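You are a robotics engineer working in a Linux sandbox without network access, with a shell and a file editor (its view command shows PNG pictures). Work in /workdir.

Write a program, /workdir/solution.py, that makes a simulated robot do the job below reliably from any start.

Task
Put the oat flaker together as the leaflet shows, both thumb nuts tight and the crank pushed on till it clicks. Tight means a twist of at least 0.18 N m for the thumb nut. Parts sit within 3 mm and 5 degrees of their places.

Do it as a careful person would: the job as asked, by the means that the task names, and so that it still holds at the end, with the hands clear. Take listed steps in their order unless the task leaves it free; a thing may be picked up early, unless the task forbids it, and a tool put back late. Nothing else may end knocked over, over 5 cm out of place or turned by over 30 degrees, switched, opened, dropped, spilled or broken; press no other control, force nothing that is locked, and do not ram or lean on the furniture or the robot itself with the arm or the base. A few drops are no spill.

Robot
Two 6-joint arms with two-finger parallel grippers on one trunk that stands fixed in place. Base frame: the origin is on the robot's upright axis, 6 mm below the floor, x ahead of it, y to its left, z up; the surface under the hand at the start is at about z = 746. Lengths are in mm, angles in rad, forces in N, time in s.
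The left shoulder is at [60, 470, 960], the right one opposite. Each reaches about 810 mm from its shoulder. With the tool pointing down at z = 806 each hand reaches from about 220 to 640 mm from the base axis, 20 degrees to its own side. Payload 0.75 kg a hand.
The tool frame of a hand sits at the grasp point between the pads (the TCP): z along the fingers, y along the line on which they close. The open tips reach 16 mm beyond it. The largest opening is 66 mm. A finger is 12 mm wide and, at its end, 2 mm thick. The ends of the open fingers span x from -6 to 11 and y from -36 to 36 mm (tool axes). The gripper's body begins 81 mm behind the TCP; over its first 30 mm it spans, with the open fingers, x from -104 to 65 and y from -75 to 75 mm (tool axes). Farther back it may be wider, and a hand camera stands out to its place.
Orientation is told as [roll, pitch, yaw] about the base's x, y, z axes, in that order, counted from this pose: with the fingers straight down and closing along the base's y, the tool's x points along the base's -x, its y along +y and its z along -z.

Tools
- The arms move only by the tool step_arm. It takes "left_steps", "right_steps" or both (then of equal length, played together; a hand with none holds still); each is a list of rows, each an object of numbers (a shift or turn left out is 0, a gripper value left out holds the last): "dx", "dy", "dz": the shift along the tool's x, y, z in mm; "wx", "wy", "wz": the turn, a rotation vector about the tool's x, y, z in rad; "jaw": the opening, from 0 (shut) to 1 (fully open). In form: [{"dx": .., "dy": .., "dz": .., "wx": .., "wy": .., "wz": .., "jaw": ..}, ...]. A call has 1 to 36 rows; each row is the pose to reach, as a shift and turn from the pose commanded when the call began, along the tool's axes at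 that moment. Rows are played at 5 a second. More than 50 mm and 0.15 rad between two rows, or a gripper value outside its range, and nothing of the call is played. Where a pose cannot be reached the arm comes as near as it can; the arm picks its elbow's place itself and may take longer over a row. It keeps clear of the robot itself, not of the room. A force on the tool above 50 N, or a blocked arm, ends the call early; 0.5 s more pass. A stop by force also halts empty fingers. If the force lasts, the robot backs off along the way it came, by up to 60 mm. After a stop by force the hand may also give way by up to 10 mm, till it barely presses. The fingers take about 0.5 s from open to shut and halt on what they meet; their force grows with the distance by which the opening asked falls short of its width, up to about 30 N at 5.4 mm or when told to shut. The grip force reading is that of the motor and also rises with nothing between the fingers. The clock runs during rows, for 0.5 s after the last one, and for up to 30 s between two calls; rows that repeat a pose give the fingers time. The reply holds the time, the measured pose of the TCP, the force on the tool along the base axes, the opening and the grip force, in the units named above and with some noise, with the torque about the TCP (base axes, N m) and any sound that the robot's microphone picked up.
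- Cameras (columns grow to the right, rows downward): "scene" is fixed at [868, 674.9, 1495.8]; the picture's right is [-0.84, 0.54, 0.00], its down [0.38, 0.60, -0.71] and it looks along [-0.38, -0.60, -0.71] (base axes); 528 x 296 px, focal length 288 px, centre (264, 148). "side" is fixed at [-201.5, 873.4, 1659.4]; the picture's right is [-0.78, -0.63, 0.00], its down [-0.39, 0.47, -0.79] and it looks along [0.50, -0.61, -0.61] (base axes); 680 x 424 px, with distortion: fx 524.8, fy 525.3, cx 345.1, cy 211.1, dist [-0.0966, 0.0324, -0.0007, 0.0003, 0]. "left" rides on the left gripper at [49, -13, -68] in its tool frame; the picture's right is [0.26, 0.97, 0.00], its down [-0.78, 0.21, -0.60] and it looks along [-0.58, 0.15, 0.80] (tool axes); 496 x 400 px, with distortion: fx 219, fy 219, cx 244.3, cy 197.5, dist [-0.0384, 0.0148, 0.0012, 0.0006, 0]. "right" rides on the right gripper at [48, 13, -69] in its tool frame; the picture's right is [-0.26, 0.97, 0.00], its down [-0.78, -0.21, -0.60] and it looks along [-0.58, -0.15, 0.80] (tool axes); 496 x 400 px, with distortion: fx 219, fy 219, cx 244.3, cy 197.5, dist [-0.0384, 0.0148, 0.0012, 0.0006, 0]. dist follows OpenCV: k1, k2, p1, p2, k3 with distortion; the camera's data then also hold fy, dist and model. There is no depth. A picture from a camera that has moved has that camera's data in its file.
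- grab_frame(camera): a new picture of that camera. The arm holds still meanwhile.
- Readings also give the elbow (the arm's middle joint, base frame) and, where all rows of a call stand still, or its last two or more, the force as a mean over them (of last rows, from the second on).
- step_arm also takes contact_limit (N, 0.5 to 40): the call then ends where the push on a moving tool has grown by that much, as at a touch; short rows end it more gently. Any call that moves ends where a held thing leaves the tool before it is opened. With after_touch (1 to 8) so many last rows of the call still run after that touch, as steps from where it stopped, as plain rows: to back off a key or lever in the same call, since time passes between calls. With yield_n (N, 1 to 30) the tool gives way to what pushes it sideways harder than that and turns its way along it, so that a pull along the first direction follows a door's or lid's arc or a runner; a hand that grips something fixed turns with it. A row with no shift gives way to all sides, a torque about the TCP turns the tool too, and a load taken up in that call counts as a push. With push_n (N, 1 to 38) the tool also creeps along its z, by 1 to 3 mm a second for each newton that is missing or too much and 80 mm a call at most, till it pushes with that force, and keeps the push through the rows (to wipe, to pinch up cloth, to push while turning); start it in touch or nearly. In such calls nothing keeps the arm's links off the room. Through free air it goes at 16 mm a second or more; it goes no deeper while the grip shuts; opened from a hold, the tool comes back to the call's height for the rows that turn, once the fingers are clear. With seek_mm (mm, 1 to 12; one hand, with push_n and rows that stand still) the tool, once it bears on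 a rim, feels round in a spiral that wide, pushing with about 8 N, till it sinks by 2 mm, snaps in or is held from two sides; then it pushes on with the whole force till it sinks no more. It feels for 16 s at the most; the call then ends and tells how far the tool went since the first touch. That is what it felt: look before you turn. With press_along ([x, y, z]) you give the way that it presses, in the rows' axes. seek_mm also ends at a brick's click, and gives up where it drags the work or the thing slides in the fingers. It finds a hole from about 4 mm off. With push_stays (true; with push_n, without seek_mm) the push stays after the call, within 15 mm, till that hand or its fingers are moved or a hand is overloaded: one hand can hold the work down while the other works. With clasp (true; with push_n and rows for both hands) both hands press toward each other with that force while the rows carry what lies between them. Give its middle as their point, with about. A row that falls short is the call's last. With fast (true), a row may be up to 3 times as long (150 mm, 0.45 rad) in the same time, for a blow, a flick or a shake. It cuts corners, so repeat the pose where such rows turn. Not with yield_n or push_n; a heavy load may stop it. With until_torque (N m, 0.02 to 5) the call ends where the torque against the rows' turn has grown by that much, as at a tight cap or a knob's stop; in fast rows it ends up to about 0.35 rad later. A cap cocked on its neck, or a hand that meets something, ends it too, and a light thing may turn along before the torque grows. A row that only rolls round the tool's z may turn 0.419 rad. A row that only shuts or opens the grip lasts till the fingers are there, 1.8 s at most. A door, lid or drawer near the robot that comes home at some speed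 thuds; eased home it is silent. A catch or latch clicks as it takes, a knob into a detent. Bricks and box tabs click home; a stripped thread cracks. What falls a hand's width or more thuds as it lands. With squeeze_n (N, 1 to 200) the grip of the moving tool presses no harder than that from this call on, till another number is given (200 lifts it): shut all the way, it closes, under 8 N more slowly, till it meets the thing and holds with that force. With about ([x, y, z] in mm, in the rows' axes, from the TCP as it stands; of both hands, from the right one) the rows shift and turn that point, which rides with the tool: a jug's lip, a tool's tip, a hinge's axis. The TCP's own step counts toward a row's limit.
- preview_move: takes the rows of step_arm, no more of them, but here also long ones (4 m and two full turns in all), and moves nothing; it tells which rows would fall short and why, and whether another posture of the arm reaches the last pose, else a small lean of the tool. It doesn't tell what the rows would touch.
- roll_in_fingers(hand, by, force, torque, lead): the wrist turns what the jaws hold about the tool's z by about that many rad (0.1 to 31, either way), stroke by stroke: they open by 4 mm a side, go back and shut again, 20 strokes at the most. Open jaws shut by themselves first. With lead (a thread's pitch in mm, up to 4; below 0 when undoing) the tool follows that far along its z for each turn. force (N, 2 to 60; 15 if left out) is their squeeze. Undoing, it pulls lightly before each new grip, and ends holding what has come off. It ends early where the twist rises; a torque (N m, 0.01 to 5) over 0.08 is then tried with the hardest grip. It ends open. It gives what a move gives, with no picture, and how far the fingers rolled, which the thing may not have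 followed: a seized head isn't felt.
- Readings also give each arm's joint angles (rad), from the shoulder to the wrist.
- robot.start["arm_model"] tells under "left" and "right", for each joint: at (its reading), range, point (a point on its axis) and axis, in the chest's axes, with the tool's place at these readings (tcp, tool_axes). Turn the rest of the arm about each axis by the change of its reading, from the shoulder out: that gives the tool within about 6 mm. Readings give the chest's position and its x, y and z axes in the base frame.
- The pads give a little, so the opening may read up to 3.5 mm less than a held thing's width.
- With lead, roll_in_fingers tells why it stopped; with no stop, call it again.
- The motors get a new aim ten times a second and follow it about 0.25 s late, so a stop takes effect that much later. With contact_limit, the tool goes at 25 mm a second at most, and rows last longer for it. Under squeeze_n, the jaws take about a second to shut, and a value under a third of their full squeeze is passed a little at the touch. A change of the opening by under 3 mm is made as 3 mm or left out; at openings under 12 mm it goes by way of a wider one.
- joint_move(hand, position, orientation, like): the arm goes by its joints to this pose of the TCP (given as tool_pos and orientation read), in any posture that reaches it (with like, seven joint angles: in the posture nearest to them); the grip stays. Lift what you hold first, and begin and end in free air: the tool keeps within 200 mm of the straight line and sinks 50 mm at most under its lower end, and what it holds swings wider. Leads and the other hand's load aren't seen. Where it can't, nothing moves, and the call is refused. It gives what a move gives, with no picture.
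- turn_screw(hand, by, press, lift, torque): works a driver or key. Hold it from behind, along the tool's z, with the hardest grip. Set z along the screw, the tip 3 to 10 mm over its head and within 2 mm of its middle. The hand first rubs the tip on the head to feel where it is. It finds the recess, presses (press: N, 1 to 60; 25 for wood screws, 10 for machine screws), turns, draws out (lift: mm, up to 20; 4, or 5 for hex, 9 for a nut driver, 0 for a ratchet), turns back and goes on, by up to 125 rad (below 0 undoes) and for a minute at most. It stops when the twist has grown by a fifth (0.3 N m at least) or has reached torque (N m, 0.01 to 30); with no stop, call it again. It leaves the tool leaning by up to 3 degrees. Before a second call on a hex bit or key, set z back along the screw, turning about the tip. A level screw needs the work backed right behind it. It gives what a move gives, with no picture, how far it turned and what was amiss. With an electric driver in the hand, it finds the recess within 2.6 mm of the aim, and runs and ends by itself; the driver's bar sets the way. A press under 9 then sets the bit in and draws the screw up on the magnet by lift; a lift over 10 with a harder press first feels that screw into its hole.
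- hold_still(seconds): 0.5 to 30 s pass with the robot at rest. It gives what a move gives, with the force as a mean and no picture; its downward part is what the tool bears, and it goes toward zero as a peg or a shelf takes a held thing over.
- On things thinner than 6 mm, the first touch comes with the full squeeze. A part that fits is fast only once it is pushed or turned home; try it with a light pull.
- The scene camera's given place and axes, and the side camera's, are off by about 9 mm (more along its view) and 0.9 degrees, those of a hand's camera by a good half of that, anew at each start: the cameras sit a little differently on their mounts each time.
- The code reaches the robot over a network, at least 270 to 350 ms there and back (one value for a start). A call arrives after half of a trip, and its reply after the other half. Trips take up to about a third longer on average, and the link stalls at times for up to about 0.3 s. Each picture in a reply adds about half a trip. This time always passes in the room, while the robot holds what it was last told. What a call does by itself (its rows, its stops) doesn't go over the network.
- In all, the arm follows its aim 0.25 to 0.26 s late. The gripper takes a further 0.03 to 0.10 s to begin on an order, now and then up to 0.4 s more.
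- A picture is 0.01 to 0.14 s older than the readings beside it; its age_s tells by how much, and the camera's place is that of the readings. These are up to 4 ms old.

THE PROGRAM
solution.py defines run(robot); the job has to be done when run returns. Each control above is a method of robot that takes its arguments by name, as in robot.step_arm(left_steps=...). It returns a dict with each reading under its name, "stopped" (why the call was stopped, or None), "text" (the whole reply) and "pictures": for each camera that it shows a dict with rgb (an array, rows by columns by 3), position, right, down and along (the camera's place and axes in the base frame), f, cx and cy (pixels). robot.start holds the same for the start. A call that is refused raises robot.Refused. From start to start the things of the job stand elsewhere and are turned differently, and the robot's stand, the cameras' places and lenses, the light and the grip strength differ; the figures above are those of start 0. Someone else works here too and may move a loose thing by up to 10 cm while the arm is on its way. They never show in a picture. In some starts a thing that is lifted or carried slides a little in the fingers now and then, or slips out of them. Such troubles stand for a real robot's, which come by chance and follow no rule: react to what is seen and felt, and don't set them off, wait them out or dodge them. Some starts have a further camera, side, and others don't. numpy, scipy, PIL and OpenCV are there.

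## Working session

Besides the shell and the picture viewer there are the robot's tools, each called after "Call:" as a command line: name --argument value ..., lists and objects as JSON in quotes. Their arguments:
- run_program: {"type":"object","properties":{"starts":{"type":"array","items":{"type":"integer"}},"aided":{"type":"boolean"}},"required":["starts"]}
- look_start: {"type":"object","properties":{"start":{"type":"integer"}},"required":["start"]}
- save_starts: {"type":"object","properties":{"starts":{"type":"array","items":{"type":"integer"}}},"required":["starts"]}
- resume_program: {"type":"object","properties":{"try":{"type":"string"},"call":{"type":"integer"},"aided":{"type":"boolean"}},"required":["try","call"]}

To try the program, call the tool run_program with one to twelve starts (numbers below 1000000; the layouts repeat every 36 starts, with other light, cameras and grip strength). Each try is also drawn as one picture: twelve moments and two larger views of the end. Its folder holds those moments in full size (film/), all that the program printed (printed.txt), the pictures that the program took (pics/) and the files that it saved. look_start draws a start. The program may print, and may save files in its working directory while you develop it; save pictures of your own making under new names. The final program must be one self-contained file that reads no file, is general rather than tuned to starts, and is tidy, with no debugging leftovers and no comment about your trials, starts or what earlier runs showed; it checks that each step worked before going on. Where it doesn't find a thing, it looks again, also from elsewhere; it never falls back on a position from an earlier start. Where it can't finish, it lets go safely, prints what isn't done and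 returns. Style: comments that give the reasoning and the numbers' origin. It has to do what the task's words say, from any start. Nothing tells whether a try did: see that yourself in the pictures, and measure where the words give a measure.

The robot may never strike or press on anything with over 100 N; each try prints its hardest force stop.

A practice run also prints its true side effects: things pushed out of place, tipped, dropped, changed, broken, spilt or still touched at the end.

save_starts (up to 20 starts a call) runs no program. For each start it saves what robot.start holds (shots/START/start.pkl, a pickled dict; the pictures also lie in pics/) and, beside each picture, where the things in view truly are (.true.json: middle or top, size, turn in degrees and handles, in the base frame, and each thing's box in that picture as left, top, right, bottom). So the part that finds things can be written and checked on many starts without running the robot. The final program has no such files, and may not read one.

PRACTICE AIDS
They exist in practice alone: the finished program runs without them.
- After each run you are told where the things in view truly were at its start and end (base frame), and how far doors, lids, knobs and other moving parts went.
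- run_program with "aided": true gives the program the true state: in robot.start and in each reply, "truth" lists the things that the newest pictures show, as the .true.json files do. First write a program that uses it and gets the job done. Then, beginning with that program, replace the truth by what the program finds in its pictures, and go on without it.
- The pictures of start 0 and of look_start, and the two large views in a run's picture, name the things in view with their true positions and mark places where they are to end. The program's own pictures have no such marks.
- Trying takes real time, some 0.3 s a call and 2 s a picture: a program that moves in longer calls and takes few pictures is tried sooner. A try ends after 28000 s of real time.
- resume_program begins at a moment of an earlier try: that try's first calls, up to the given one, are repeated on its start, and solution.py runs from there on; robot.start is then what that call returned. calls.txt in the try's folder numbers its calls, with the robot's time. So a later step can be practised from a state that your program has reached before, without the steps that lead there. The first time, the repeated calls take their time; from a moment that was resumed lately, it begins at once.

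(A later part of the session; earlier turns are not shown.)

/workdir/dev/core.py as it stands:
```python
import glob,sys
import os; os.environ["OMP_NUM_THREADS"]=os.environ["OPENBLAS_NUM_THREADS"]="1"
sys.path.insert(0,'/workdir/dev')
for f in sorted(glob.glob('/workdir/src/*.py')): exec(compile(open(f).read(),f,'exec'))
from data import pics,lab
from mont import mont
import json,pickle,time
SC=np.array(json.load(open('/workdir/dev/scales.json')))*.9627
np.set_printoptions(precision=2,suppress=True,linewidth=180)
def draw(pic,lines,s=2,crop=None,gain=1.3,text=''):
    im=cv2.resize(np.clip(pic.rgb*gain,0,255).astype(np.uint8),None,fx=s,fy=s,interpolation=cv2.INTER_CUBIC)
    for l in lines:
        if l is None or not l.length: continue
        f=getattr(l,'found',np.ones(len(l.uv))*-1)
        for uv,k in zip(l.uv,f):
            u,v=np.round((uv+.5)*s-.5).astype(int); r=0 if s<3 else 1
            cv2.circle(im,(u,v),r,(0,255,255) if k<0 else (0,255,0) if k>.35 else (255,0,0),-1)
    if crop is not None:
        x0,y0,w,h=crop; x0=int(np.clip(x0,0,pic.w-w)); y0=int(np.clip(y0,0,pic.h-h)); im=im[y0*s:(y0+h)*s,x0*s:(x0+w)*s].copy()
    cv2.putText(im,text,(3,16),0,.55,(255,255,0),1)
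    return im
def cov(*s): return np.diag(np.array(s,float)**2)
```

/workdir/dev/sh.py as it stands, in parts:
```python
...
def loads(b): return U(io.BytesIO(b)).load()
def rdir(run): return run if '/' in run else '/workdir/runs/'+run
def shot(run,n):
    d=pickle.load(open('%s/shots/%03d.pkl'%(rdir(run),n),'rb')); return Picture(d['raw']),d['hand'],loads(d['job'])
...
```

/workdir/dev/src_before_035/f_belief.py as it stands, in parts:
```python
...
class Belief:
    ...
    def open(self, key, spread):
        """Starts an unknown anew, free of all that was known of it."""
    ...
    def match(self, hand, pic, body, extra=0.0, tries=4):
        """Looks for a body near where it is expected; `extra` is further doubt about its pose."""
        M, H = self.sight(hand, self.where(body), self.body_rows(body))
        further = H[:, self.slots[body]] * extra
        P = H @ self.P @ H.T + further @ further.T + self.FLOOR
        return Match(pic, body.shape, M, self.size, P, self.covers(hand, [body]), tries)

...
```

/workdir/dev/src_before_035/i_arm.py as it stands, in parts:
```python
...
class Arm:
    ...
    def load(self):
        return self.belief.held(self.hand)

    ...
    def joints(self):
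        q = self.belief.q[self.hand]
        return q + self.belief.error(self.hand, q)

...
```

```bash
cd /workdir; cat dev/ent.py | head -30; for r in runs/033_* runs/035_*; do echo $r $(grep -hE "ENTRY (left|right) nut|SEAT (left|right) nut" $r/log.txt | awk '{$1="";$2=""; print}' | sed 's/ENTRY //; s/ nut//; s/depth //; s/height //' | tr '\n' '|'); done
```

```text
"""ent.py RUN...: attempts per entry"""
import sys,re,collections
D=collections.defaultdict(list)
for r in sys.argv[1:]:
    cur=None
    for l in open('/workdir/runs/%s/log.txt'%r):
        m=re.search(r'ENTRY (?:left |right )?([a-z ]+) (\d) depth',l)
        if m:
            if m[2]=='0': D[m[1]].append([1,r.split('start')[1]])
            else: D[m[1]][-1][0]=int(m[2])+1
for k,v in D.items(): print(k,len(v),' '.join('%d(%s)'%(n,r) for n,r in v if n>1))
runs/033_start0 left 0 -3.2/-3.1/-3.2 of 8.5| left 1 -3.3/-3.0/-3.2 of 8.5| left 2 -3.2/-2.9/-3.2 of 8.5| left 3 -3.6/-3.5/-3.7 of 8.5| left 4 -3.7/-3.3/-3.8 of 8.5| left 5 -3.5/-3.7/-3.9 of 8.5| left 6 -3.8/1.3/1.4 of 8.5| left 0 5.2/5.2/5.3 of 8.5| SEAT left 7.3| right 0 -2.9/-2.6/-2.4 of 8.5| right 1 -2.4/-3.8/-2.2 of 8.5| right 2 -2.7/-2.5/-2.4 of 8.5| right 3 -2.4/-2.7/-2.8 of 8.5| right 4 -2.7/-2.7/-2.9 of 8.5| right 5 -2.7/-2.9/-2.9 of 8.5| right 6 -2.8/-2.6/-2.6 of 8.5| right 0 -1.5/-1.4/-1.8 of 8.5| right 1 -1.5/-1.5/-1.6 of 8.5| right 2 -1.7/-1.4/-1.6 of 8.5| right 3 -1.3/7.0/7.1 of 8.5| SEAT right 5.5|
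runs/033_start10
runs/033_start12
runs/033_start14 left 0 -1.5/-1.4/-1.5 of 8.1| left 1 -1.4/-1.2/-1.6 of 8.1| left 2 -1.6/6.8/6.9 of 8.1| SEAT left 5.3| right 0 0.8/9.0/9.0 of 8.1| SEAT right 3.2|
runs/033_start2 left 0 8.5/8.5/8.7 of 8.5| SEAT left 3.9| right 0 1.6/1.5/2.0 of 8.5| right 1 2.6/2.6/2.4 of 8.5| right 2 2.8/2.6/2.6 of 8.5| right 3 2.7/3.0/2.7 of 8.5| right 4 3.0/3.0/3.1 of 8.5| right 5 2.1/3.0/2.8 of 8.5| right 6 2.9/3.0/2.8 of 8.5|
runs/033_start20 left 0 4.5/4.5/8.9 of 8.9| SEAT left 4.1| right 0 7.2/7.2/9.3 of 8.9| SEAT right 3.8|
runs/033_start22 left 0 -3.0/-1.2/-1.2 of 9.0| left 1 -1.3/-1.4/-1.4 of 9.0| left 2 -1.2/-1.3/-1.2 of 9.0| left 3 6.5/6.5/6.6 of 9.0| SEAT left 6.4| right 0 5.7/5.7/5.8 of 9.0| SEAT right 7.2|
runs/033_start28 left 0 5.6/5.6/7.1 of 8.8| SEAT left 5.8| right 0 2.0/5.5/9.5 of 8.8| SEAT right 3.4|
runs/033_start29 left 0 -0.6/-0.6/-0.6 of 9.0| left 1 7.4/7.4/7.5 of 9.0| SEAT left 5.6| right 0 2.6/3.6/4.2 of 9.0| SEAT right 9.0|
runs/033_start3 left 0 -0.5/6.4/6.5 of 8.4| SEAT left 5.9| right 0 4.6/4.6/7.4 of 8.4| SEAT right 5.1|
runs/033_start32
runs/033_start8
runs/035_start1
runs/035_start11 left 0 2.3/5.8/6.9 of 8.5| SEAT left 5.6| right 0 3.0/3.0/6.8 of 8.5| SEAT right 5.7|
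runs/035_start12 left 0 1.6/6.4/8.2 of 8.6| SEAT left 4.5| right 0 4.8/4.8/4.9 of 8.6| SEAT right 8.2|
runs/035_start13
runs/035_start15 left 0 3.3/3.3/3.2 of 8.2| left 1 2.9/5.7/7.4 of 8.2| SEAT left 4.9| right 0 7.3/7.3/7.4 of 8.2| SEAT right 4.9|
runs/035_start17 left 0 6.7/6.7/8.6 of 9.1| SEAT left 4.5| right 0 -1.0/5.2/7.0 of 9.1| SEAT right 6.1|
runs/035_start19 left 0 2.8/7.0/7.1 of 8.8| SEAT left 5.8| right 0 5.4/5.4/7.7 of 8.8| SEAT right 5.1|
runs/035_start21 left 0 -1.4/4.8/4.9 of 8.2| SEAT left 7.4| right 0 6.1/6.1/6.1 of 8.2| SEAT right 6.2|
runs/035_start4 left 0 -4.8/-0.4/4.9 of 9.0| SEAT left 8.4| left 0 -8.0/-4.7/4.1 of 9.0| SEAT left 9.7|
runs/035_start5 left 0 6.3/6.3/7.9 of 8.9| SEAT left 5.0| right 0 4.3/4.3/8.0 of 8.9| SEAT right 5.0|
runs/035_start7 left 0 4.8/4.8/7.4 of 8.9| SEAT left 5.6| right 0 3.4/3.4/8.2 of 8.9| SEAT right 4.7|
runs/035_start9 left 0 4.1/4.1/7.5 of 8.7| SEAT left 5.3| right 0 2.3/7.8/7.7 of 8.7| SEAT right 5.1|
```

```bash
cd /workdir; grep -n "nut" src/e_parts.py; f=runs/035_start12/log.txt; n=$(grep -n "ENTRY .* nut" $f | tail -1 | cut -d: -f1); grep -nE "ENTRY .* nut|TROUBLE" $f | head; 
```

```text
93:    "nut": Shape(1).lathe([(7.8, 0), (7.8, 5)]).lathe([(12.5, 5), (12.5, 18)]).ring(5 * Z, 12.5, -Z)
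102:MASS = {"side": .12, "block": .03, "clamp": .03, "plate": .07, "nut": .05, "cup": .06, "brush": .015,
107:SYMMETRY = {"side": (Z, 2), "block": (Z, 2), "clamp": (Z, 2), "plate": (Z, 2), "nut": (Z, 0), "cup": (Z, 0),
116:# How a part lies when laid out (the crank flat, nuts also aslant on a tray's rim), and how
118:LAID_OUT = {"crank": [-90 * Y], "nut": [0 * X, 35 * X]}
119:FALLEN = {"side": [90 * X, 90 * Y], "block": [90 * X, 180 * X], "clamp": [90 * X], "nut": [90 * X, 180 * X],
156:TWINS = {"nut": (11.5, [180]), "clamp": (CLAMP_HIGH / 2, [90, -90]), "block": (BLOCK_HIGH / 2, [90, -90, 180])}
892: 352  872.5 ENTRY left nut 0 depth 1.6/6.4/8.2 of 8.6
1166: 505 1351.7 ENTRY right nut 0 depth 4.8/4.8/4.9 of 8.6
1202: 516 1380.7 TROUBLE the right nut is not in its seat
1782: 643 1659.0 TROUBLE no grip takes a nut to its place
1802: 647 1674.9 TROUBLE no grip takes a nut to its place
1822: 651 1691.1 TROUBLE no grip takes a nut to its place
1843: 655 1707.1 TROUBLE no grip takes a nut to its place
1863: 659 1723.2 TROUBLE no grip takes a nut to its place
1883: 663 1739.5 TROUBLE no grip takes a nut to its place
1903: 667 1755.8 TROUBLE no grip takes a nut to its place
```

```bash
cd /workdir; f=runs/035_start12/log.txt; sed -n 1100,1200p $f | grep -vE "match (side|block|clamp|plate|cup|long|short|base|tray|brush|lid|hopper|crank)" | cut -c1-190
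```

```text
 479 1298.6   move left v20 to [489.5 111.3 916.2] err [1.3 0.4 0.2] [-0.  -0.3  0.1] w 36.4 F [6.6, -5.1, 1.5]
 480 1298.6 PIC 110 left
 480 1298.6   TRUTH thumb nut [483.0, 110.0, 903.0] yaw -1.00 tilt 0 [895.0, 912.0]
 480 1298.6   TRUTH thumb nut [341.0, 501.0, 757.0] yaw -174.00 tilt 0 [748.0, 766.0]
 481 1300.5   move left v6 to [488.4 111.9 917.6] err [0.  0.9 1.6] [0.3 0.1 0. ] w 36.4 F [-11.9, 8.9, -1.3]
 482 1303.8   move left v6 to [486.1 113.9 972.7] err [-0.  -0.6  0.1] [-0.2  0.1  0.1] w 36.4 F [4.1, -2.7, -3.7]
 482 1303.8 TWIST True 8.22 left 7.50 29
 483 1303.8 PIC 111 left
 483 1303.8   TRUTH thumb nut [483.0, 110.0, 903.0] yaw -1.00 tilt 0 [895.0, 912.0]
 483 1303.8   TRUTH thumb nut [341.0, 501.0, 757.0] yaw -174.00 tilt 0 [748.0, 766.0]
 483 1303.8   match nut share 0.78 len 187 seen 0.99 sur 0.9 [ 0.27 -0.59 -2.95] [-0.79  0.51  0.04]
 483 1303.8 VERIFY left nut True up -2.9 aside 0.6 angle 0.9
 483 1303.8 CHECKPOINT attempt right nut cpu 83
 483 1303.8 TAKE nut left cost 2.0 tilt 30 w 23.9 spot None
 484 1310.2   move left v42 to [365.5 493.8 815.2] err [ 1.8 -0.9  0.5] [-0.3 -0.6  0.2] w 36.4 F [1.5, -0.3, 2.8]
 485 1310.2 PIC 112 left
 485 1310.2   TRUTH thumb nut [483.0, 110.0, 903.0] yaw -1.00 tilt 0 [895.0, 912.0]
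 485 1310.2   TRUTH thumb nut [341.0, 501.0, 757.0] yaw -174.00 tilt 0 [748.0, 766.0]
 485 1310.2   match nut share 0.88 len 152 seen 0.99 sur 0.6 [ 0.54 -0.02 -0.57] [0.44 0.07 0.01]
 486 1313.5   move left v6 to [358.3 497.5 783.3] err [ 1.2 -1.1  1. ] [-0.1 -0.  -0.2] w 36.4 F [0.3, -1.2, 3.1]
 487 1313.5 PIC 113 left
 487 1313.5   TRUTH thumb nut [483.0, 110.0, 903.0] yaw -1.00 tilt 0 [895.0, 912.0]
 487 1313.5   TRUTH thumb nut [341.0, 501.0, 757.0] yaw -174.00 tilt 0 [748.0, 766.0]
 487 1313.5   match nut share 0.86 len 197 seen 1.00 sur 1.6 [ 0.27 -0.04  1.77] [0.1  0.11 0.04]
 488 1316.4   move left v6 to [355.  500.2 766.8] err [ 2.7 -1.2  4.4] [-0.1 -0.3 -0. ] w 36.4 F [4.7, -1.5, 12.6]
 489 1318.0   move left v6 to [354.8 501.1 765.8] err [ 2.5 -0.4  3.4] [ 0.  -0.4 -0.2] w 36.4 F [5.0, -1.7, 13.7]
 490 1319.5   move left v6 to [354.8 501.2 765.7] err [ 2.5 -0.3  3.3] [ 0.  -0.4 -0.2] w 36.2 F [1.5, -1.5, 20.1]
 491 1321.1   grip left 0.0 -> 23.6
 491 1321.1   sighting nut 1.08 w2.0 p0.99 [345. 506. 743.]
 491 1321.1   sighting nut 0.72 w2.0 p0.99 [345. 506. 765.]
 491 1321.1 TWINS nut 0 [173, 109] [1.25 1.25]
 492 1323.9   move left v7 to [350.6 502.2 807.4] err [-2.   0.7 -0.6] [-0.1  0.3  0.3] w 23.6 F [-0.2, -0.4, -6.5]
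 493 1323.9 PIC 114 left
 493 1323.9   TRUTH thumb nut [483.0, 110.0, 903.0] yaw -1.00 tilt 0 [895.0, 912.0]
 493 1323.9   TRUTH thumb nut [338.0, 503.0, 802.0] yaw -174.00 tilt 0 [793.0, 810.0]
 493 1323.9   match nut* share 0.65 len 222 seen 0.91 sur 1.3 [-0.54  0.01  1.65] [-0.63 -0.39 -0.09]
 493 1323.9   match nut* share 0.65 len 225 seen 0.92 sur 0.3 [-0.64  0.12  1.95] [-0.12  0.   -0.19]
 493 1323.9   match nut* share 0.67 len 210 seen 0.88 sur 1.1 [-1.14 -0.74  2.05] [-3.32  1.81  0.31]
 493 1323.9   match nut* share 0.64 len 220 seen 0.87 sur 0.5 [-1.23 -1.06  2.37] [-4.52  2.02 -2.26]
 493 1323.9   load [-1.48 -0.24 20.49] doubt [0.64 0.45 0.6  1.57 2.31 2.18]
 494 1332.3   move left v28 to [497.   13.7 926.3] err [-4.1 -1.5 -9.9] [ 0.6  0.9 -0.5] w 23.6 F [0.9, -0.5, 4.0]
 495 1336.9   move right v42 to [483.  -67.1 951.4] err [ 1.8 -0.1 -1.8] [-0.2 -0.1 -0. ] w 65.9 F [-7.0, -5.8, 0.9]
 496 1338.5   move left v6 to [502.4  18.1 928.7] err [ 1.3  2.9 -2.4] [ 0.2 -0.2  0.3] w 23.6 F [10.9, -10.0, -1.1]
 497 1340.0   move left v6 to [501.2  16.5 925.3] err [ 0.1  1.3 -5.9] [0.4 0.6 0.2] w 23.6 F [-11.9, 10.5, -0.5]
 498 1341.7   move left v6 to [502.8  15.2 933.6] err [ 1.7 -0.   2.5] [-0.3 -0.3  0.2] w 23.6 F [9.5, -8.2, -1.9]
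 499 1341.7 PIC 115 left
 499 1341.7   TRUTH thumb nut [483.0, 110.0, 903.0] yaw -1.00 tilt 0 [895.0, 912.0]
 499 1341.7   TRUTH thumb nut [503.0, 4.0, 927.0] yaw -28.00 tilt 1 [918.0, 936.0]
 499 1341.7   match nut* share 0.85 len 212 seen 0.89 sur 2.4 [-0.61  0.16 -2.24] [0.88 0.11 0.12]
 500 1341.7 PIC 116 right
 500 1341.7   TRUTH thumb nut [483.0, 110.0, 903.0] yaw -1.00 tilt 0 [895.0, 912.0]
 500 1341.7   TRUTH thumb nut [503.0, 4.0, 927.0] yaw -28.00 tilt 1 [918.0, 936.0]
 500 1341.7   match nut* share 0.30 len 110 seen 0.67 sur 3.1 [ 0.86 -0.76  2.13] [-2.05 -1.46 -0.24]
 500 1341.7   load [-2.85  0.14 22.05] doubt [0.59 0.35 0.55 1.45 2.03 2.06]
 501 1344.5   move left v6 to [500.5  14.4 928. ] err [-0.8 -1.2 -2.1] [-0.   0.1  0. ] w 23.6 F [12.8, -12.7, -1.2]
 502 1345.7   move left v6 to [502.7  16.4 930.4] err [1.4 0.7 0.3] [ 0.1 -0.  -0. ] w 23.6 F [6.4, -4.8, -3.7]
 503 1347.0   move left v6 to [502.3  15.7 931. ] err [1.  0.1 0.9] [-0.1 -0.2 -0.1] w 23.6 F [14.1, -10.7, -0.5]
 504 1349.5   move left v2 to [500.6  13.4 921.3] err [-0.6 -2.2  0.2] [-0.2 -0.1 -0.3] w 23.6 F [4.1, -3.4, 6.0]
 505 1351.7   move left v2 to [501.5  13.2 921.1] err [ 0.3 -2.4  3.6] [-0.4 -0.2  0.1] w 23.6 F [2.7, -2.4, 6.6]
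 505 1351.7 ENTRY right nut 0 depth 4.8/4.8/4.9 of 8.6
 506 1356.0   move right v42 to [ 341.4 -376.3 1069.9] err [ 1.4 -0.3 -0.1] [-0.1 -0.4 -0.1] w 65.9 F [7.1, 3.0, 2.8]
 507 1357.7   move left v2 to [501.7  13.9 921.5] err [ 0.5 -1.7  2. ] [-0.3 -0.3  0. ] w 23.6 F [10.7, -10.1, 1.9]
 507 1357.7 SEAT right nut height 8.2
 508 1359.3 TEXT step_arm heard: thud
 508 1359.3   grip left 39.6 -> 39.4
 509 1362.6   move left v6 to [497.5  29.8 972.5] err [ 1.3  0.1 -0.6] [ 0.  -0.1  0.2] w 39.4 F [1.2, -1.0, -4.8]
 510 1362.6 PIC 117 left
 510 1362.6   TRUTH thumb nut [483.0, 110.0, 903.0] yaw -1.00 tilt 0 [895.0, 912.0]
 510 1362.6   TRUTH thumb nut [706.0, -82.0, 757.0] yaw 58.00 tilt 180 [748.0, 766.0]
 510 1362.6   match nut share 0.11 len 157 seen 0.99 sur 0.8 [ 1.07 -0.85  1.67] [ 0.56 -0.07  0.  ]
 510 1362.6 VERIFY right nut False up 0.0 aside 0.2 angle 0.0
 510 1362.6   match nut share 0.11 len 155 seen 0.99 sur 0.5 [0.56 0.8  0.11] [ 0.03 -0.19  0.01]
 510 1362.6 VERIFY right nut False up 2.1 aside 2.1 angle 0.4
 511 1368.2   move left v42 to [ 339.7  375.5 1070.1] err [-0.3 -0.5  0.1] [-0.2 -0.3  0.3] w 39.4 F [6.8, -4.3, 2.4]
 512 1372.3   move right v42 to [489.6 -44.9 968.4] err [-1.   1.1  0.7] [ 0.  -0.2  0.3] w 65.9 F [-10.2, -8.2, -0.8]
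 513 1372.3 PIC 118 right
 513 1372.3   TRUTH thumb nut [483.0, 110.0, 903.0] yaw -1.00 tilt 0 [895.0, 912.0]
 513 1372.3   TRUTH thumb nut [706.0, -82.0, 757.0] yaw 58.00 tilt 180 [748.0, 766.0]
 513 1372.3   match nut share 0.13 len 192 seen 0.99 sur 1.2 [ 0.74 -0.42 -3.38] [ 1.75 -0.58 -0.08]
 513 1372.3 VERIFY right nut False up 0.0 aside 0.3 angle 0.0
 513 1372.3   match nut share 0.12 len 195 seen 0.99 sur 1.3 [-0.56  0.33 -4.83] [ 0.89 -0.43 -0.02]
 513 1372.3 VERIFY right nut False up 2.1 aside 2.2 angle 0.4
 514 1377.0   move right v42 to [ 340.6 -375.5 1072.1] err [0.6 0.5 2.1] [-0.2  0.  -0.1] w 65.9 F [5.8, 2.5, 1.9]
 515 1380.7   move left v42 to [469.1  67.8 966.7] err [-0.3 -1.  -2.5] [0.2 0.1 0.1] w 65.5 F [-7.5, 7.0, 0.2]
 516 1380.7 PIC 119 left
 516 1380.7   TRUTH thumb nut [483.0, 110.0, 903.0] yaw -1.00 tilt 0 [895.0, 912.0]
 516 1380.7   TRUTH thumb nut [706.0, -82.0, 757.0] yaw 58.00 tilt 180 [748.0, 766.0]
 516 1380.7   match nut share 0.15 len 172 seen 1.00 sur 1.3 [-1.09  0.52 -2.93] [-2.16  0.04  0.06]
 516 1380.7 VERIFY right nut False up 0.0 aside 0.2 angle 0.1
 516 1380.7   match nut share 0.20 len 165 seen 1.00 sur 1.9 [-0.01 -0.07  0.44] [-1.18  4.23 -0.09]
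 516 1380.7 VERIFY right nut False up 2.1 aside 2.0 angle 0.5
```

```bash
cd /workdir; f=runs/035_start4/log.txt; grep -nE "ENTRY .* nut|TAKE nut" $f; n=$(grep -n "ENTRY .* nut" $f | head -1 | cut -d: -f1); sed -n $((n-42)),$((n+8))p $f | grep -vE "match (side|block|clamp|plate|cup|long|short|base|tray|brush|lid|hopper|crank)|PIC" | cut -c1-170
```

```text
1385: 517 1296.7 TAKE nut left cost 0.4 tilt 3 w 24.6 spot None
1439: 539 1347.7 ENTRY left nut 0 depth -4.8/-0.4/4.9 of 9.0
2109: 731 1764.1 TAKE nut left cost 1.1 tilt 43 w 24.6 spot None
2161: 754 1819.0 ENTRY left nut 0 depth -8.0/-4.7/4.1 of 9.0
 522 1309.3   match nut share 0.73 len 275 seen 0.99 sur 0.8 [0.04 0.3  0.26] [0.27 0.18 0.03]
 522 1309.3   match nut share 0.55 len 280 seen 0.57 sur 2.1 [0.61 0.08 0.76] [-0.35 -1.   -0.54]
 522 1309.3   match nut share 0.58 len 287 seen 0.59 sur 2.0 [0.91 0.06 1.03] [-0.61 -1.38 -2.28]
 522 1309.3   match nut share 0.59 len 297 seen 0.61 sur 1.5 [ 0.33  0.78 -0.71] [ 2.22 -3.63  2.14]
 523 1312.3   move left v6 to [403.1 338.5 758.7] err [ 1.  -1.3  1.2] [-0.1 -0.3  0.1] w 55.0 F [1.4, 1.7, 2.8]
 524 1314.0   grip left 0.0 -> 24.5
 524 1314.0   sighting nut 0.85 w2.0 p1.00 [403. 329. 738.]
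 524 1314.0 TWINS nut 0 [166] [1.25]
 525 1316.7   move left v7 to [402.9 337.4 805.1] err [-0.5 -1.   1.6] [0.1 0.2 0. ] w 24.5 F [-0.1, 1.3, -5.4]
 526 1316.7   TRUTH thumb nut [406.0, 333.0, 791.0] yaw -160.00 tilt 43 [774.0, 809.0]
 526 1316.7   TRUTH thumb nut [339.0, 269.0, 743.0] yaw -89.00 tilt 0 [734.0, 752.0]
 526 1316.7   match nut* share 0.67 len 285 seen 0.89 sur 0.5 [-0.16  0.15 -0.3 ] [-0.01  0.49 -0.79]
 526 1316.7   match nut* share 0.66 len 287 seen 0.89 sur 0.4 [-0.21  0.11 -0.23] [-0.03  0.46 -0.72]
 526 1316.7   match nut* share 0.66 len 287 seen 0.89 sur 0.2 [-0.19  0.2  -0.39] [ 0.04  0.88 -0.36]
 526 1316.7   match nut* share 0.68 len 290 seen 0.90 sur 0.1 [-0.23  0.06 -0.15] [ 0.01 -0.08 -1.08]
 526 1316.7   load [ 9.97  0.15 20.63] doubt [0.32 0.23 0.5  1.45 0.46 1.52]
 527 1324.3   move left v28 to [490.8 -81.9 929. ] err [ 2.8 -2.2 -1.5] [0.1 0.1 0.2] w 24.5 F [-3.0, 2.7, 1.8]
 528 1329.0   move right v42 to [ 500.1 -181.7  953. ] err [0.8 2.  2.6] [-0.2 -0.1 -0.1] w 66.0 F [-11.0, -2.4, 1.0]
 529 1330.6   move left v6 to [491.4 -82.9 928.1] err [ 3.5 -3.2  2.6] [-0.2 -0.3 -0.2] w 24.5 F [14.5, -15.8, -2.2]
 530 1332.1   move left v6 to [490.5 -83.1 928.2] err [ 2.5 -3.4  2.7] [-0.6 -0.2 -0.3] w 24.5 F [11.4, -14.9, -1.8]
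 531 1333.5   move left v6 to [490.4 -83.1 928.5] err [ 2.4 -3.4  3.1] [-0.6 -0.2 -0.1] w 24.5 F [13.3, -16.0, -1.0]
 532 1333.5   TRUTH thumb nut [497.0, -91.0, 917.0] yaw 61.00 tilt 2 [907.0, 926.0]
 532 1333.5   TRUTH thumb nut [339.0, 269.0, 743.0] yaw -89.00 tilt 0 [734.0, 752.0]
 532 1333.5   match nut* share 0.63 len 287 seen 0.89 sur 0.4 [ 0.18 -0.07 -0.05] [ 0.09 -0.18 -0.03]
 532 1333.5   match nut* share 0.63 len 287 seen 0.89 sur 0.5 [0.16 0.27 0.01] [ 0.03 -0.07 -0.  ]
 532 1333.5   match nut* share 0.63 len 295 seen 0.91 sur 0.1 [ 0.09 -0.04 -0.03] [ 0.24 -0.31  0.01]
 532 1333.5   match nut* share 0.65 len 292 seen 0.91 sur 1.1 [ 0.25 -0.02 -0.04] [ -0.05  -0.23 -15.42]
 533 1333.5   TRUTH thumb nut [497.0, -91.0, 917.0] yaw 61.00 tilt 2 [907.0, 926.0]
 533 1333.5   TRUTH thumb nut [339.0, 269.0, 743.0] yaw -89.00 tilt 0 [734.0, 752.0]
 533 1333.5   match nut* share 0.36 len 125 seen 0.77 sur 1.7 [ 0.84 -0.51 -0.31] [-0.11 -0.02 -0.06]
 533 1333.5   load [ 9.9   0.24 20.77] doubt [0.3  0.19 0.48 1.51 0.43 1.54]
 534 1336.8   move left v6 to [489.8 -82.  925.4] err [ 2.2 -3.1  3. ] [-0.4 -0.4 -0.2] w 24.5 F [13.0, -15.6, -2.4]
 535 1338.2   move left v6 to [489.8 -81.9 925. ] err [ 2.2 -3.   2.6] [-0.4 -0.4 -0.2] w 24.5 F [11.8, -16.3, -2.8]
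 536 1339.7   move left v6 to [490.  -81.9 925.8] err [ 2.4 -3.   3.3] [-0.4 -0.2 -0.2] w 24.5 F [8.0, -10.2, -2.8]
 537 1342.7   move left v2 to [491.3 -82.5 923.2] err [ 3.7 -3.5  9.7] [-0.9 -0.8  0.1] w 24.5 F [1.7, -0.9, -2.3]
 538 1345.2    at [ 7.5   3.68 13.47]
 539 1347.7   move left v2 to [500.4 -78.6 913.5] err [ 4.9 -2.3  4. ] [-0.6 -0.8  0.4] w 24.5 F [-4.0, 6.0, 3.7]
 539 1347.7 ENTRY left nut 0 depth -4.8/-0.4/4.9 of 9.0
 540 1352.2   move right v42 to [ 339.  -376.5 1069.3] err [-1.  -0.5 -0.7] [0.1 0.2 0.1] w 66.0 F [7.4, 1.4, 3.4]
 541 1354.3   move left v2 to [497.3 -77.  913.8] err [ 1.8 -0.8  2.3] [0.1 0.2 0.2] w 24.5 F [13.8, -16.5, -2.5]
 541 1354.3 SEAT left nut height 8.4
 542 1355.9   grip left 40.5 -> 40.5
 543 1359.3   move left v6 to [491.5 -55.5 964.8] err [6.9 4.4 0.7] [0.6 0.1 0.2] w 40.5 F [10.2, -13.8, -0.7]
 544 1359.3   TRUTH thumb nut [513.0, -87.0, 896.0] yaw 75.00 tilt 42 [878.0, 913.0]
 544 1359.3   TRUTH thumb nut [339.0, 269.0, 743.0] yaw -89.00 tilt 0 [734.0, 752.0]
```

```bash
cd /workdir; sed -n 1,110p src/f_belief.py; cat dev/sh.py | head -30; grep -E "TEXT|REFUSED" runs/035_start4/log.txt | cut -c1-200 | head -20
```

```text
# ---------------------------------------------------------------- what the robot knows

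class Body:
    """A thing in the room.  T is its pose in the base frame or, while held, in that hand's tool frame."""

    def __init__(self, kind, T):
        self.kind, self.T, self.hand, self.fitted = kind, T, None, False
        self.shape = SHAPES[kind]


class Belief:
    """A Kalman filter over the arms' errors, the kit's size and the poses of all things.

    The readings are off by up to 30 mm at the fingers, but nearly all of that is a fixed zero
    error of each joint, plus its give under load and the camera's seat on the hand.  What is
    left ("play") is about 1.5 mrad a joint and changes as the arm travels.
    """

    PLAY = .0015
    # what a match can't tell better, however long its edges: blur and the shape's own error
    FLOOR = np.diag(np.array([.12, .12, .3, .0015, .0015, .001, .002]) ** 2)

    def __init__(self):
        self.slots, self.x, self.P, self.bodies = {}, np.zeros(0), np.zeros((0, 0)), []
        self.q = {hand: np.zeros(6) for hand in HANDS}
        self.jaws = dict.fromkeys(HANDS, 66.0)
        for hand in HANDS:
            self.open(("zero", hand), [.025, .025, .025, .04, .03, .04])
            self.open(("give", hand), [0, .001, .002, .004, .004, 0])
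            self.open(("play", hand), [self.PLAY] * 6)
            self.open(("seat", hand), [4, 4, 4, .009, .009, .009])
        self.open("size", [.03])
        self.x[self.slots["size"]] = .96
        self.first = self.P.copy()

    def open(self, key, spread):
        """Starts an unknown anew, free of all that was known of it."""
        if key not in self.slots:
            n = len(self.x)
            self.slots[key] = slice(n, n + len(spread))
            self.x, self.P = np.pad(self.x, (0, len(spread))), np.pad(self.P, (0, len(spread)))
        s = self.slots[key]
        self.P[s], self.P[:, s] = 0, 0
        self.P[s, s] = np.diag(np.square(spread))

    def add(self, body, spread):
        if body not in self.bodies:
            self.bodies.append(body)
        self.open(body, spread)
        return body

    def loosen(self, key, spread):
        s = self.slots[key]
        self.P[s, s] += np.diag(np.square(spread))

    def jolt(self, bodies, spread):
        """These bodies may have moved as one, by a nudge of the first."""
        A = self.rows(*[(body, lever(body.T[:3, 3] - bodies[0].T[:3, 3]).T) for body in bodies])
        self.P += A.T * np.square(spread) @ A

    def __getitem__(self, key):
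        return self.x[self.slots[key]]

    def doubt(self, key):
        return np.sqrt(np.diag(self.P)[self.slots[key]])

    @property
    def size(self):
        return self["size"][0]

    def held(self, hand):
        return next((body for body in self.bodies if body.hand == hand), None)

    def moved(self, hand, q):
        """Takes new joint readings; the play is forgotten over about half a radian of travel."""
        keep, s = math.exp(-np.linalg.norm(q - self.q[hand]) / .5), self.slots["play", hand]
        self.x[s] *= keep
        self.P[s] *= keep
        self.P[:, s] *= keep
        self.loosen(("play", hand), [self.PLAY * math.sqrt(1 - keep * keep)] * 6)
        self.q[hand] = q

    def torques(self, hand, q):
        return weight_torques(hand, q, MASS[self.held(hand).kind] if self.held(hand) else 0)

    def error(self, hand, q):
        """The true joint angles less the read ones."""
        return self["zero", hand] + self["play", hand] + self["give", hand] * self.torques(hand, q)

    def rows(self, *terms):
        H = np.zeros((len(terms[0][1]), len(self.x)))
        for key, block in terms:
            H[:, self.slots[key]] += block
        return H

    def tool(self, hand):
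        return tool_at(hand, self.q[hand] + self.error(hand, self.q[hand]))

    def camera(self, hand):
        return self.tool(hand) @ nudge(MOUNT[hand], self["seat", hand])

    def where(self, body):
        return self.tool(body.hand) @ body.T if body.hand else body.T

    def tool_rows(self, hand):
        """How the tool's pose changes with the unknowns."""
        q = self.q[hand]
        J = jacobian(hand, q + self.error(hand, q))
        return self.rows((("zero", hand), J), (("play", hand), J), (("give", hand), J * self.torques(hand, q)))

"""sh.py RUN n,n,.. [scale cols crop]: pictures with the belief (as it was when taken, or of the end with END=1) drawn in"""
import sys,os
sys.path.insert(0,'/workdir/dev')
import core; from core import *
import io
NS=vars(core)
class U(pickle.Unpickler):
    def persistent_load(s,p): return NS[p[1]] if p[0]=='c' else SHAPES[p[1]] if p[0]=='s' else None
def loads(b): return U(io.BytesIO(b)).load()
def rdir(run): return run if '/' in run else '/workdir/runs/'+run
def shot(run,n):
    d=pickle.load(open('%s/shots/%03d.pkl'%(rdir(run),n),'rb')); return Picture(d['raw']),d['hand'],loads(d['job'])
def endjob(run,i=-1): return loads(pickle.load(open(sorted(glob.glob(rdir(run)+'/cp/*.pkl'))[i],'rb'))['job'])
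def lines(B,hand,pic):
    back=inv(B.camera(hand)); return [Outline(pic,b.shape,back@B.where(b),B.size,B.covers(hand,[b])) for b in B.bodies]
def flip(im,text):
    im=np.ascontiguousarray(im[::-1,::-1]); cv2.putText(im,text,(3,16),0,.55,(255,255,0),1); return im
if __name__=='__main__':
    run=sys.argv[1]; s=float(sys.argv[3]) if len(sys.argv)>3 else 1; cols=int(sys.argv[4]) if len(sys.argv)>4 else 3
    crop=tuple(map(int,sys.argv[5].split(','))) if len(sys.argv)>5 else None; ims=[]
    for n in map(int,sys.argv[2].split(',')):
        pic,hand,job=shot(run,n)
        im=draw(pic,[] if os.environ.get('RAW') else lines(job.belief,hand,pic),int(math.ceil(s)),crop)
        if s!=math.ceil(s): im=cv2.resize(im,None,fx=s/math.ceil(s),fy=s/math.ceil(s),interpolation=cv2.INTER_AREA)
        ims.append(flip(im,'%d %s'%(n,hand)))
    mont(ims,'/workdir/dev/m.png',cols)
 165  412.9 TEXT step_arm stopped in row 4 (right hand): the held thing left the tool; the commanded pose is now the measured one
 404  976.6 TEXT step_arm stopped in row 4 (right hand): the held thing left the tool; the commanded pose is now the measured one
```

```bash
cd /workdir/dev; cat > t40.py <<'E'
from sh import *
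import re
np.set_printoptions(precision=1,suppress=True,linewidth=200)
run='035_start4'
for l in open(rdir(run)+'/log.txt'):
    m=re.match(r' *(\d+) .* PIC (\d+) left',l)
    if m and (500<int(m[1])<550 or 725<int(m[1])<760):
        pic,hand,job=shot(run,int(m[2])); a=job.arms['left']; q=job.belief.q['left']
        print(m[1],a.sure,'q',np.round(q,2).tolist(),'aim-q',(a.aim-q)*1e3,'learnt',a.learnt.ravel()*1e3,'prop',a.prop*1e3)
E
python t40.py; python - <<'E'
import numpy as np
np.set_printoptions(precision=1,suppress=True,linewidth=200)
L=[eval(l) for l in open('/workdir/runs/035_start4/joints.txt')]
idx=[i for i,r in enumerate(L) if r[4]=='nut']
for i in idx[:12]:
    h,aim,q,F,k=L[i]; print(h,np.array(q)*1e3,(np.array(aim)-q)*1e3,F[:3])
E
```

```text
509 True q [-0.83, 0.6, 1.0, -0.38, 0.87, 0.62] aim-q [  0.3 -32.7   9.5  -7.7  -7.7   8.3] learnt [  3.  -17.6  20.   -1.3 -13.2   2.7  15.6 -20.   20.   -0.6  -1.9   0. ] prop [0. 0. 0. 0. 0. 0.]
520 True q [-0.38, 0.35, 1.98, 0.0, 0.82, -1.93] aim-q [  4.8 -21.7  18.4   0.6  -6.2  -8.1] learnt [  6.2 -20.   20.   -1.3 -11.8   3.9  16.5 -18.2  18.9  -2.7  -1.    0. ] prop [0. 0. 0. 0. 0. 0.]
522 True q [-0.37, 0.39, 2.06, 0.01, 0.63, -1.97] aim-q [ 14.  -21.5  22.    5.5 -12.5  -7. ] learnt [  6.2 -20.   20.   -1.3 -11.8   4.3  16.5 -17.7  20.   -2.7  -1.    0. ] prop [0. 0. 0. 0. 0. 0.]
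526 True q [-0.38, 0.33, 2.05, 0.01, 0.71, -1.98] aim-q [  5.7 -45.6   8.7  -0.9  -9.    5.9] learnt [  7.4 -20.   20.   -1.3 -11.3   5.1  16.5 -15.9  20.   -2.8  -1.    0. ] prop [0. 0. 0. 0. 0. 0.]
532 True q [-0.9, 0.82, 0.92, -0.07, 0.57, 0.09] aim-q [ -0.6 -74.   41.7  14.9 -24.4 -15.7] learnt [  4.8 -20.   20.   -1.2 -16.3   3.2  16.5 -20.   20.    0.1  -1.   -0.4] prop [0. 0. 0. 0. 0. 0.]
544 True q [-0.87, 0.71, 0.99, -0.09, 0.64, 0.12] aim-q [  7.7 -68.5  39.1   8.3 -21.2  -9.3] learnt [  3.8 -20.   20.   -1.2 -19.8   0.5  16.5 -20.   20.    2.7  -1.   -0.4] prop [0. 0. 0. 0. 0. 0.]
734 True q [-0.31, 0.64, 1.7, -0.49, 1.39, 2.75] aim-q [ 15.7 -20.9  13.9   2.   -1.4  10.2] learnt [  3.8 -20.   20.    1.5 -10.   -1.7  12.8 -16.7  16.8   1.5 -10.    2.1] prop [0. 0. 0. 0. 0. 0.]
736 True q [-0.34, 0.71, 1.71, -0.5, 1.33, 2.78] aim-q [  2.7 -24.1  18.2  -1.6 -11.4  10.8] learnt [  5.5 -20.   20.    1.9  -9.6  -1.7  12.8 -17.7  17.8   1.5 -10.    2.8] prop [0. 0. 0. 0. 0. 0.]
741 True q [-0.35, 0.63, 1.75, -0.49, 1.36, 2.74] aim-q [ 16.8 -45.1  19.3   3.2   0.    0.4] learnt [  6.9 -20.   20.    2.5  -8.5  -1.7  13.8 -14.9  17.6   0.7 -10.2   4. ] prop [0. 0. 0. 0. 0. 0.]
747 True q [-0.9, 0.84, 0.88, -0.03, 0.6, 0.07] aim-q [ -3.9 -68.7  33.3   0.6 -23.3  -5.2] learnt [  1.1 -20.   20.    2.5 -14.2   0.2  13.8 -19.7  20.    0.6 -10.2   2.8] prop [0. 0. 0. 0. 0. 0.]
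759 True q [-0.9, 0.72, 0.96, -0.05, 0.61, 0.1] aim-q [  5.6 -66.4  29.8   8.9 -10.1  -3.9] learnt [  1.3 -20.   20.    3.2 -17.6   0.4  13.8 -19.7  20.    0.6 -10.2   1.7] prop [0. 0. 0. 0. 0. 0.]
left [ -379.8   331.3  2052.3    12.4   708.2 -1980.2] [  7.  -45.4   8.4  -4.1  -9.   10.7] [-0.1, 1.3, -5.4]
left [-900.1  825.5  902.4  -52.1  597.8   69.7] [  2.4 -46.2  51.4  -6.8 -36.   11.9] [-3.0, 2.7, 1.8]
left [-899.6  826.9  907.2  -56.9  582.7   81.1] [  1.2 -80.9  55.6  -2.9 -35.5   1.6] [14.5, -15.8, -2.2]
left [-899.3  821.9  918.5  -67.1  571.9   85.9] [  0.1 -75.9  44.3  13.2 -26.3 -14.8] [11.4, -14.9, -1.8]
left [-900.3  821.2  918.7  -61.1  572.    78.8] [  0.2 -75.2  44.1   8.8 -27.3  -8.9] [13.3, -16.0, -1.0]
left [-900.   819.   933.   -60.4  561.9   78.8] [  0.3 -73.9  42.2   6.3 -29.1  -9.7] [13.0, -15.6, -2.4]
left [-899.9  819.   934.4  -60.7  560.5   79.2] [  0.1 -73.9  40.8   7.2 -28.8 -10.7] [11.8, -16.3, -2.8]
left [-899.   820.   928.8  -65.   567.3   83.4] [ -1.1 -74.9  46.4  12.1 -36.5 -15.7] [8.0, -10.2, -2.8]
left [-900.1  820.7  943.4  -53.8  537.5   70.9] [ -0.7 -66.8  45.8   1.3 -31.1  -3.2] [1.7, -0.9, -2.3]
left [-884.7  845.4  926.8  -64.8  534.9   90.2] [ -1.9 -40.3  43.   -5.9 -25.8   2.8] [-4.0, 6.0, 3.7]
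left [-885.2  840.5  925.8  -73.7  560.2   94.6] [ -1.4 -71.6  41.   -7.8 -18.   13.1] [13.8, -16.5, -2.5]
left [-347.   627.7 1749.1 -487.6 1354.8 2739.3] [ 17.4 -45.8  20.7   1.1   0.6   3.7] [7.9, -3.0, -5.9]
```

```bash
cd /workdir/dev; cat > t40.py <<'E'
from sh import *
import re
np.set_printoptions(precision=0,suppress=True,linewidth=200)
for run in sys.argv[1:]:
    print(run,[l.split()[0]+l.split('(')[1][0] for l in open(rdir(run)+'/log.txt') if 'TEXT' in l and 'stopped' in l])
    for f in sorted(glob.glob(rdir(run)+'/cp/*.pkl'))[1::int(os.environ.get('S',2))]:
        job=loads(pickle.load(open(f,'rb'))['job'])
        print(' ',f[-8:-4],*[x for a in job.arms.values() for x in (a.hand[0],int(a.sure),a.learnt.mean(0)[:3]*1e3)])
E
python t40.py 035_start4; S=4 python t40.py 035_start9 035_start5
```

```text
035_start4 ['165r', '404r']
  0066 l 1 [ 1. -2.  4.] r 1 [ 1. -1.  1.]
  0105 l 1 [ 1. -4.  4.] r 1 [ 1. -1. -0.]
  0155 l 1 [ 0. -1.  2.] r 1 [ 1. -2.  3.]
  0192 l 1 [ 4. -7. 11.] r 1 [ 1. -0.  0.]
  0244 l 1 [  5. -12.  15.] r 1 [-3. -1.  1.]
  0297 l 1 [ 6. -9. 13.] r 1 [-0.  3. -1.]
  0348 l 1 [ 6. -8. 10.] r 1 [ 0. -1. -2.]
  0394 l 1 [ 5. -9. 11.] r 1 [-1. -6.  2.]
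  0432 l 1 [  6. -20.  17.] r 1 [0. 1. 1.]
  0472 l 1 [  9. -19.  20.] r 1 [-1. -2. -0.]
  0517 l 1 [ 10. -20.  19.] r 1 [ 1. -4.  1.]
  0765 l 1 [  8. -20.  19.] r 1 [-0. -2.  2.]
  1130 l 1 [  7. -20.  19.] r 1 [-1. -2.  3.]
  1481 l 1 [  8. -20.  19.] r 1 [-3. -0.  5.]
035_start9 []
  0085 l 1 [ 1. -0.  1.] r 1 [ 1. -0.  1.]
  0193 l 1 [-0.  0.  1.] r 1 [ 2. -3.  5.]
  0298 l 1 [-0.  0. -1.] r 1 [ 0. -7. -2.]
  0378 l 1 [ 0. -2.  3.] r 1 [-1. -0.  1.]
  0708 l 1 [ 0. -3.  7.] r 1 [ 0. -3.  7.]
  0807 l 1 [ 1. -3.  3.] r 1 [-1. -3.  6.]
035_start5 ['626r']
  0064 l 1 [ 1. -1.  1.] r 1 [1. 1. 2.]
  0177 l 1 [ 0. -2. -0.] r 1 [-1. -2.  1.]
  0284 l 1 [ 1. -5.  3.] r 1 [-2. -5.  1.]
  0471 l 1 [-0. -1. -2.] r 1 [ 0.  2. -2.]
  0628 l 1 [ 1. -1.  1.] r 0 [-1.  4.  1.]
```

```bash
cd /workdir; ls shots | wc -l; python - <<'E'
import json,glob,math,numpy as np
f=glob.glob('shots/1/**/*scene*.true.json',recursive=True); print(f)
d=json.load(open(f[0])); d=d if isinstance(d,list) else d.get('things',d)
print([t['name'] for t in d])
for t in d:
    if 'leaf' in t['name'] or 'card' in t['name']: print(t)
E
grep -n "def \|^class " src/j_scout.py src/g_search.py src/c_picture.py
```

```text
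40
['shots/1/pics/000_scene.true.json']
['flaker side', 'bearing block', 'bearing clamp', 'flaker side', 'bearing block', 'bearing clamp', 'flake cup', 'top plate', 'flaker brush', 'short roller', 'long roller', 'hopper', 'hopper lid', 'thumb nut', 'thumb nut', 'crank']
src/j_scout.py:9:class Scout:
src/j_scout.py:12:    def __init__(self, belief, room, arms):
src/j_scout.py:17:    def of_kind(self, *kinds):
src/j_scout.py:21:    def trays(self):
src/j_scout.py:25:    def flaker(self):
src/j_scout.py:29:    def loose(self):
src/j_scout.py:32:    def lacks(self, kind):
src/j_scout.py:35:    def on_base(self, point):
src/j_scout.py:38:    def floor_under(self, points):
src/j_scout.py:45:    def check_seat(self, arm, pic):
src/j_scout.py:55:    def refresh(self, arm, pic, body, *extras):
src/j_scout.py:62:        def worth(match):
src/j_scout.py:78:    def track_flaker(self, arm, pic):
src/j_scout.py:88:    def find_flaker(self, arm):
src/j_scout.py:104:    def glance(self, arm):
src/j_scout.py:115:    def review(self, arm, pic):
src/j_scout.py:123:    def confirm(self):
src/j_scout.py:127:    def forget(self, body):
src/j_scout.py:131:    def find_base(self):
src/j_scout.py:152:    def calibrate(self, arm):
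src/j_scout.py:171:    def green_oblong(self, views, side):
src/j_scout.py:191:    def seek_tray(self, views, hand):
src/j_scout.py:202:    def seek(self, views, kind, fallen):
src/j_scout.py:232:    def admit(self, sighting, views):
src/j_scout.py:243:    def reconsider(self, body, views, line=Z, width=0.0):
src/j_scout.py:262:    def outlook(self, arm, point, distance, turn, tilt, bare=False):
src/j_scout.py:279:    def survey(self, hand, kinds, near=None):
src/j_scout.py:309:    def find_again(self):
src/j_scout.py:320:    def watch(self, arm, body):
src/j_scout.py:328:        def toll(place):
src/g_search.py:12:def colours(pic):
src/g_search.py:21:    def over(value, limit, width=.1):
src/g_search.py:30:class View:
src/g_search.py:33:    def __init__(self, belief, hand, pic):
src/g_search.py:39:    def covers(self, but=()):
src/g_search.py:43:    def shows(self, points, covers):
src/g_search.py:51:    def lookup(self, layer, points, *first):
src/g_search.py:56:    def unexplained(self, but=()):
src/g_search.py:62:    def guesses(self, kind, rest, spots, yaws, free):
src/g_search.py:98:    def match(self, shape, T, P, but=(), tries=2):
src/g_search.py:104:    def paint(self, kind, match, but=()):
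src/g_search.py:110:    def streaks(self, T, y):
src/g_search.py:120:def distinct(shape, scored, most):
src/g_search.py:134:class Sighting:
src/g_search.py:142:    def __init__(self, kind, T, spread, views, but=()):
src/g_search.py:167:def spots_about(centre, half, step):
src/c_picture.py:5:class Picture:
src/c_picture.py:10:    def __init__(self, data):
src/c_picture.py:28:    def project(self, p):
src/c_picture.py:36:    def rays(self, uv):
src/c_picture.py:41:    def inside(self, uv, margin=3):
src/c_picture.py:46:    def read(layer, uv):
src/c_picture.py:51:    def clarity(across, along):
src/c_picture.py:56:    def nearness(self, reach):
src/c_picture.py:71:    def peaks(self, uv, normal, dark, reach):
src/c_picture.py:90:class Outline:
src/c_picture.py:97:    def __init__(self, pic, shape, T, size, covers=(), most=260):
src/c_picture.py:125:    def place(self, T, size):
src/c_picture.py:137:    def guesses(self, root, rng, most):
src/c_picture.py:147:        def score(z, reach):
src/c_picture.py:153:        def leaders(z, value, n, apart):
src/c_picture.py:172:class Match:
src/c_picture.py:182:    def __init__(self, pic, shape, T, size, P, covers=(), tries=4):
src/c_picture.py:212:    def settle(self, line, T, size, root, z, rounds):
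```

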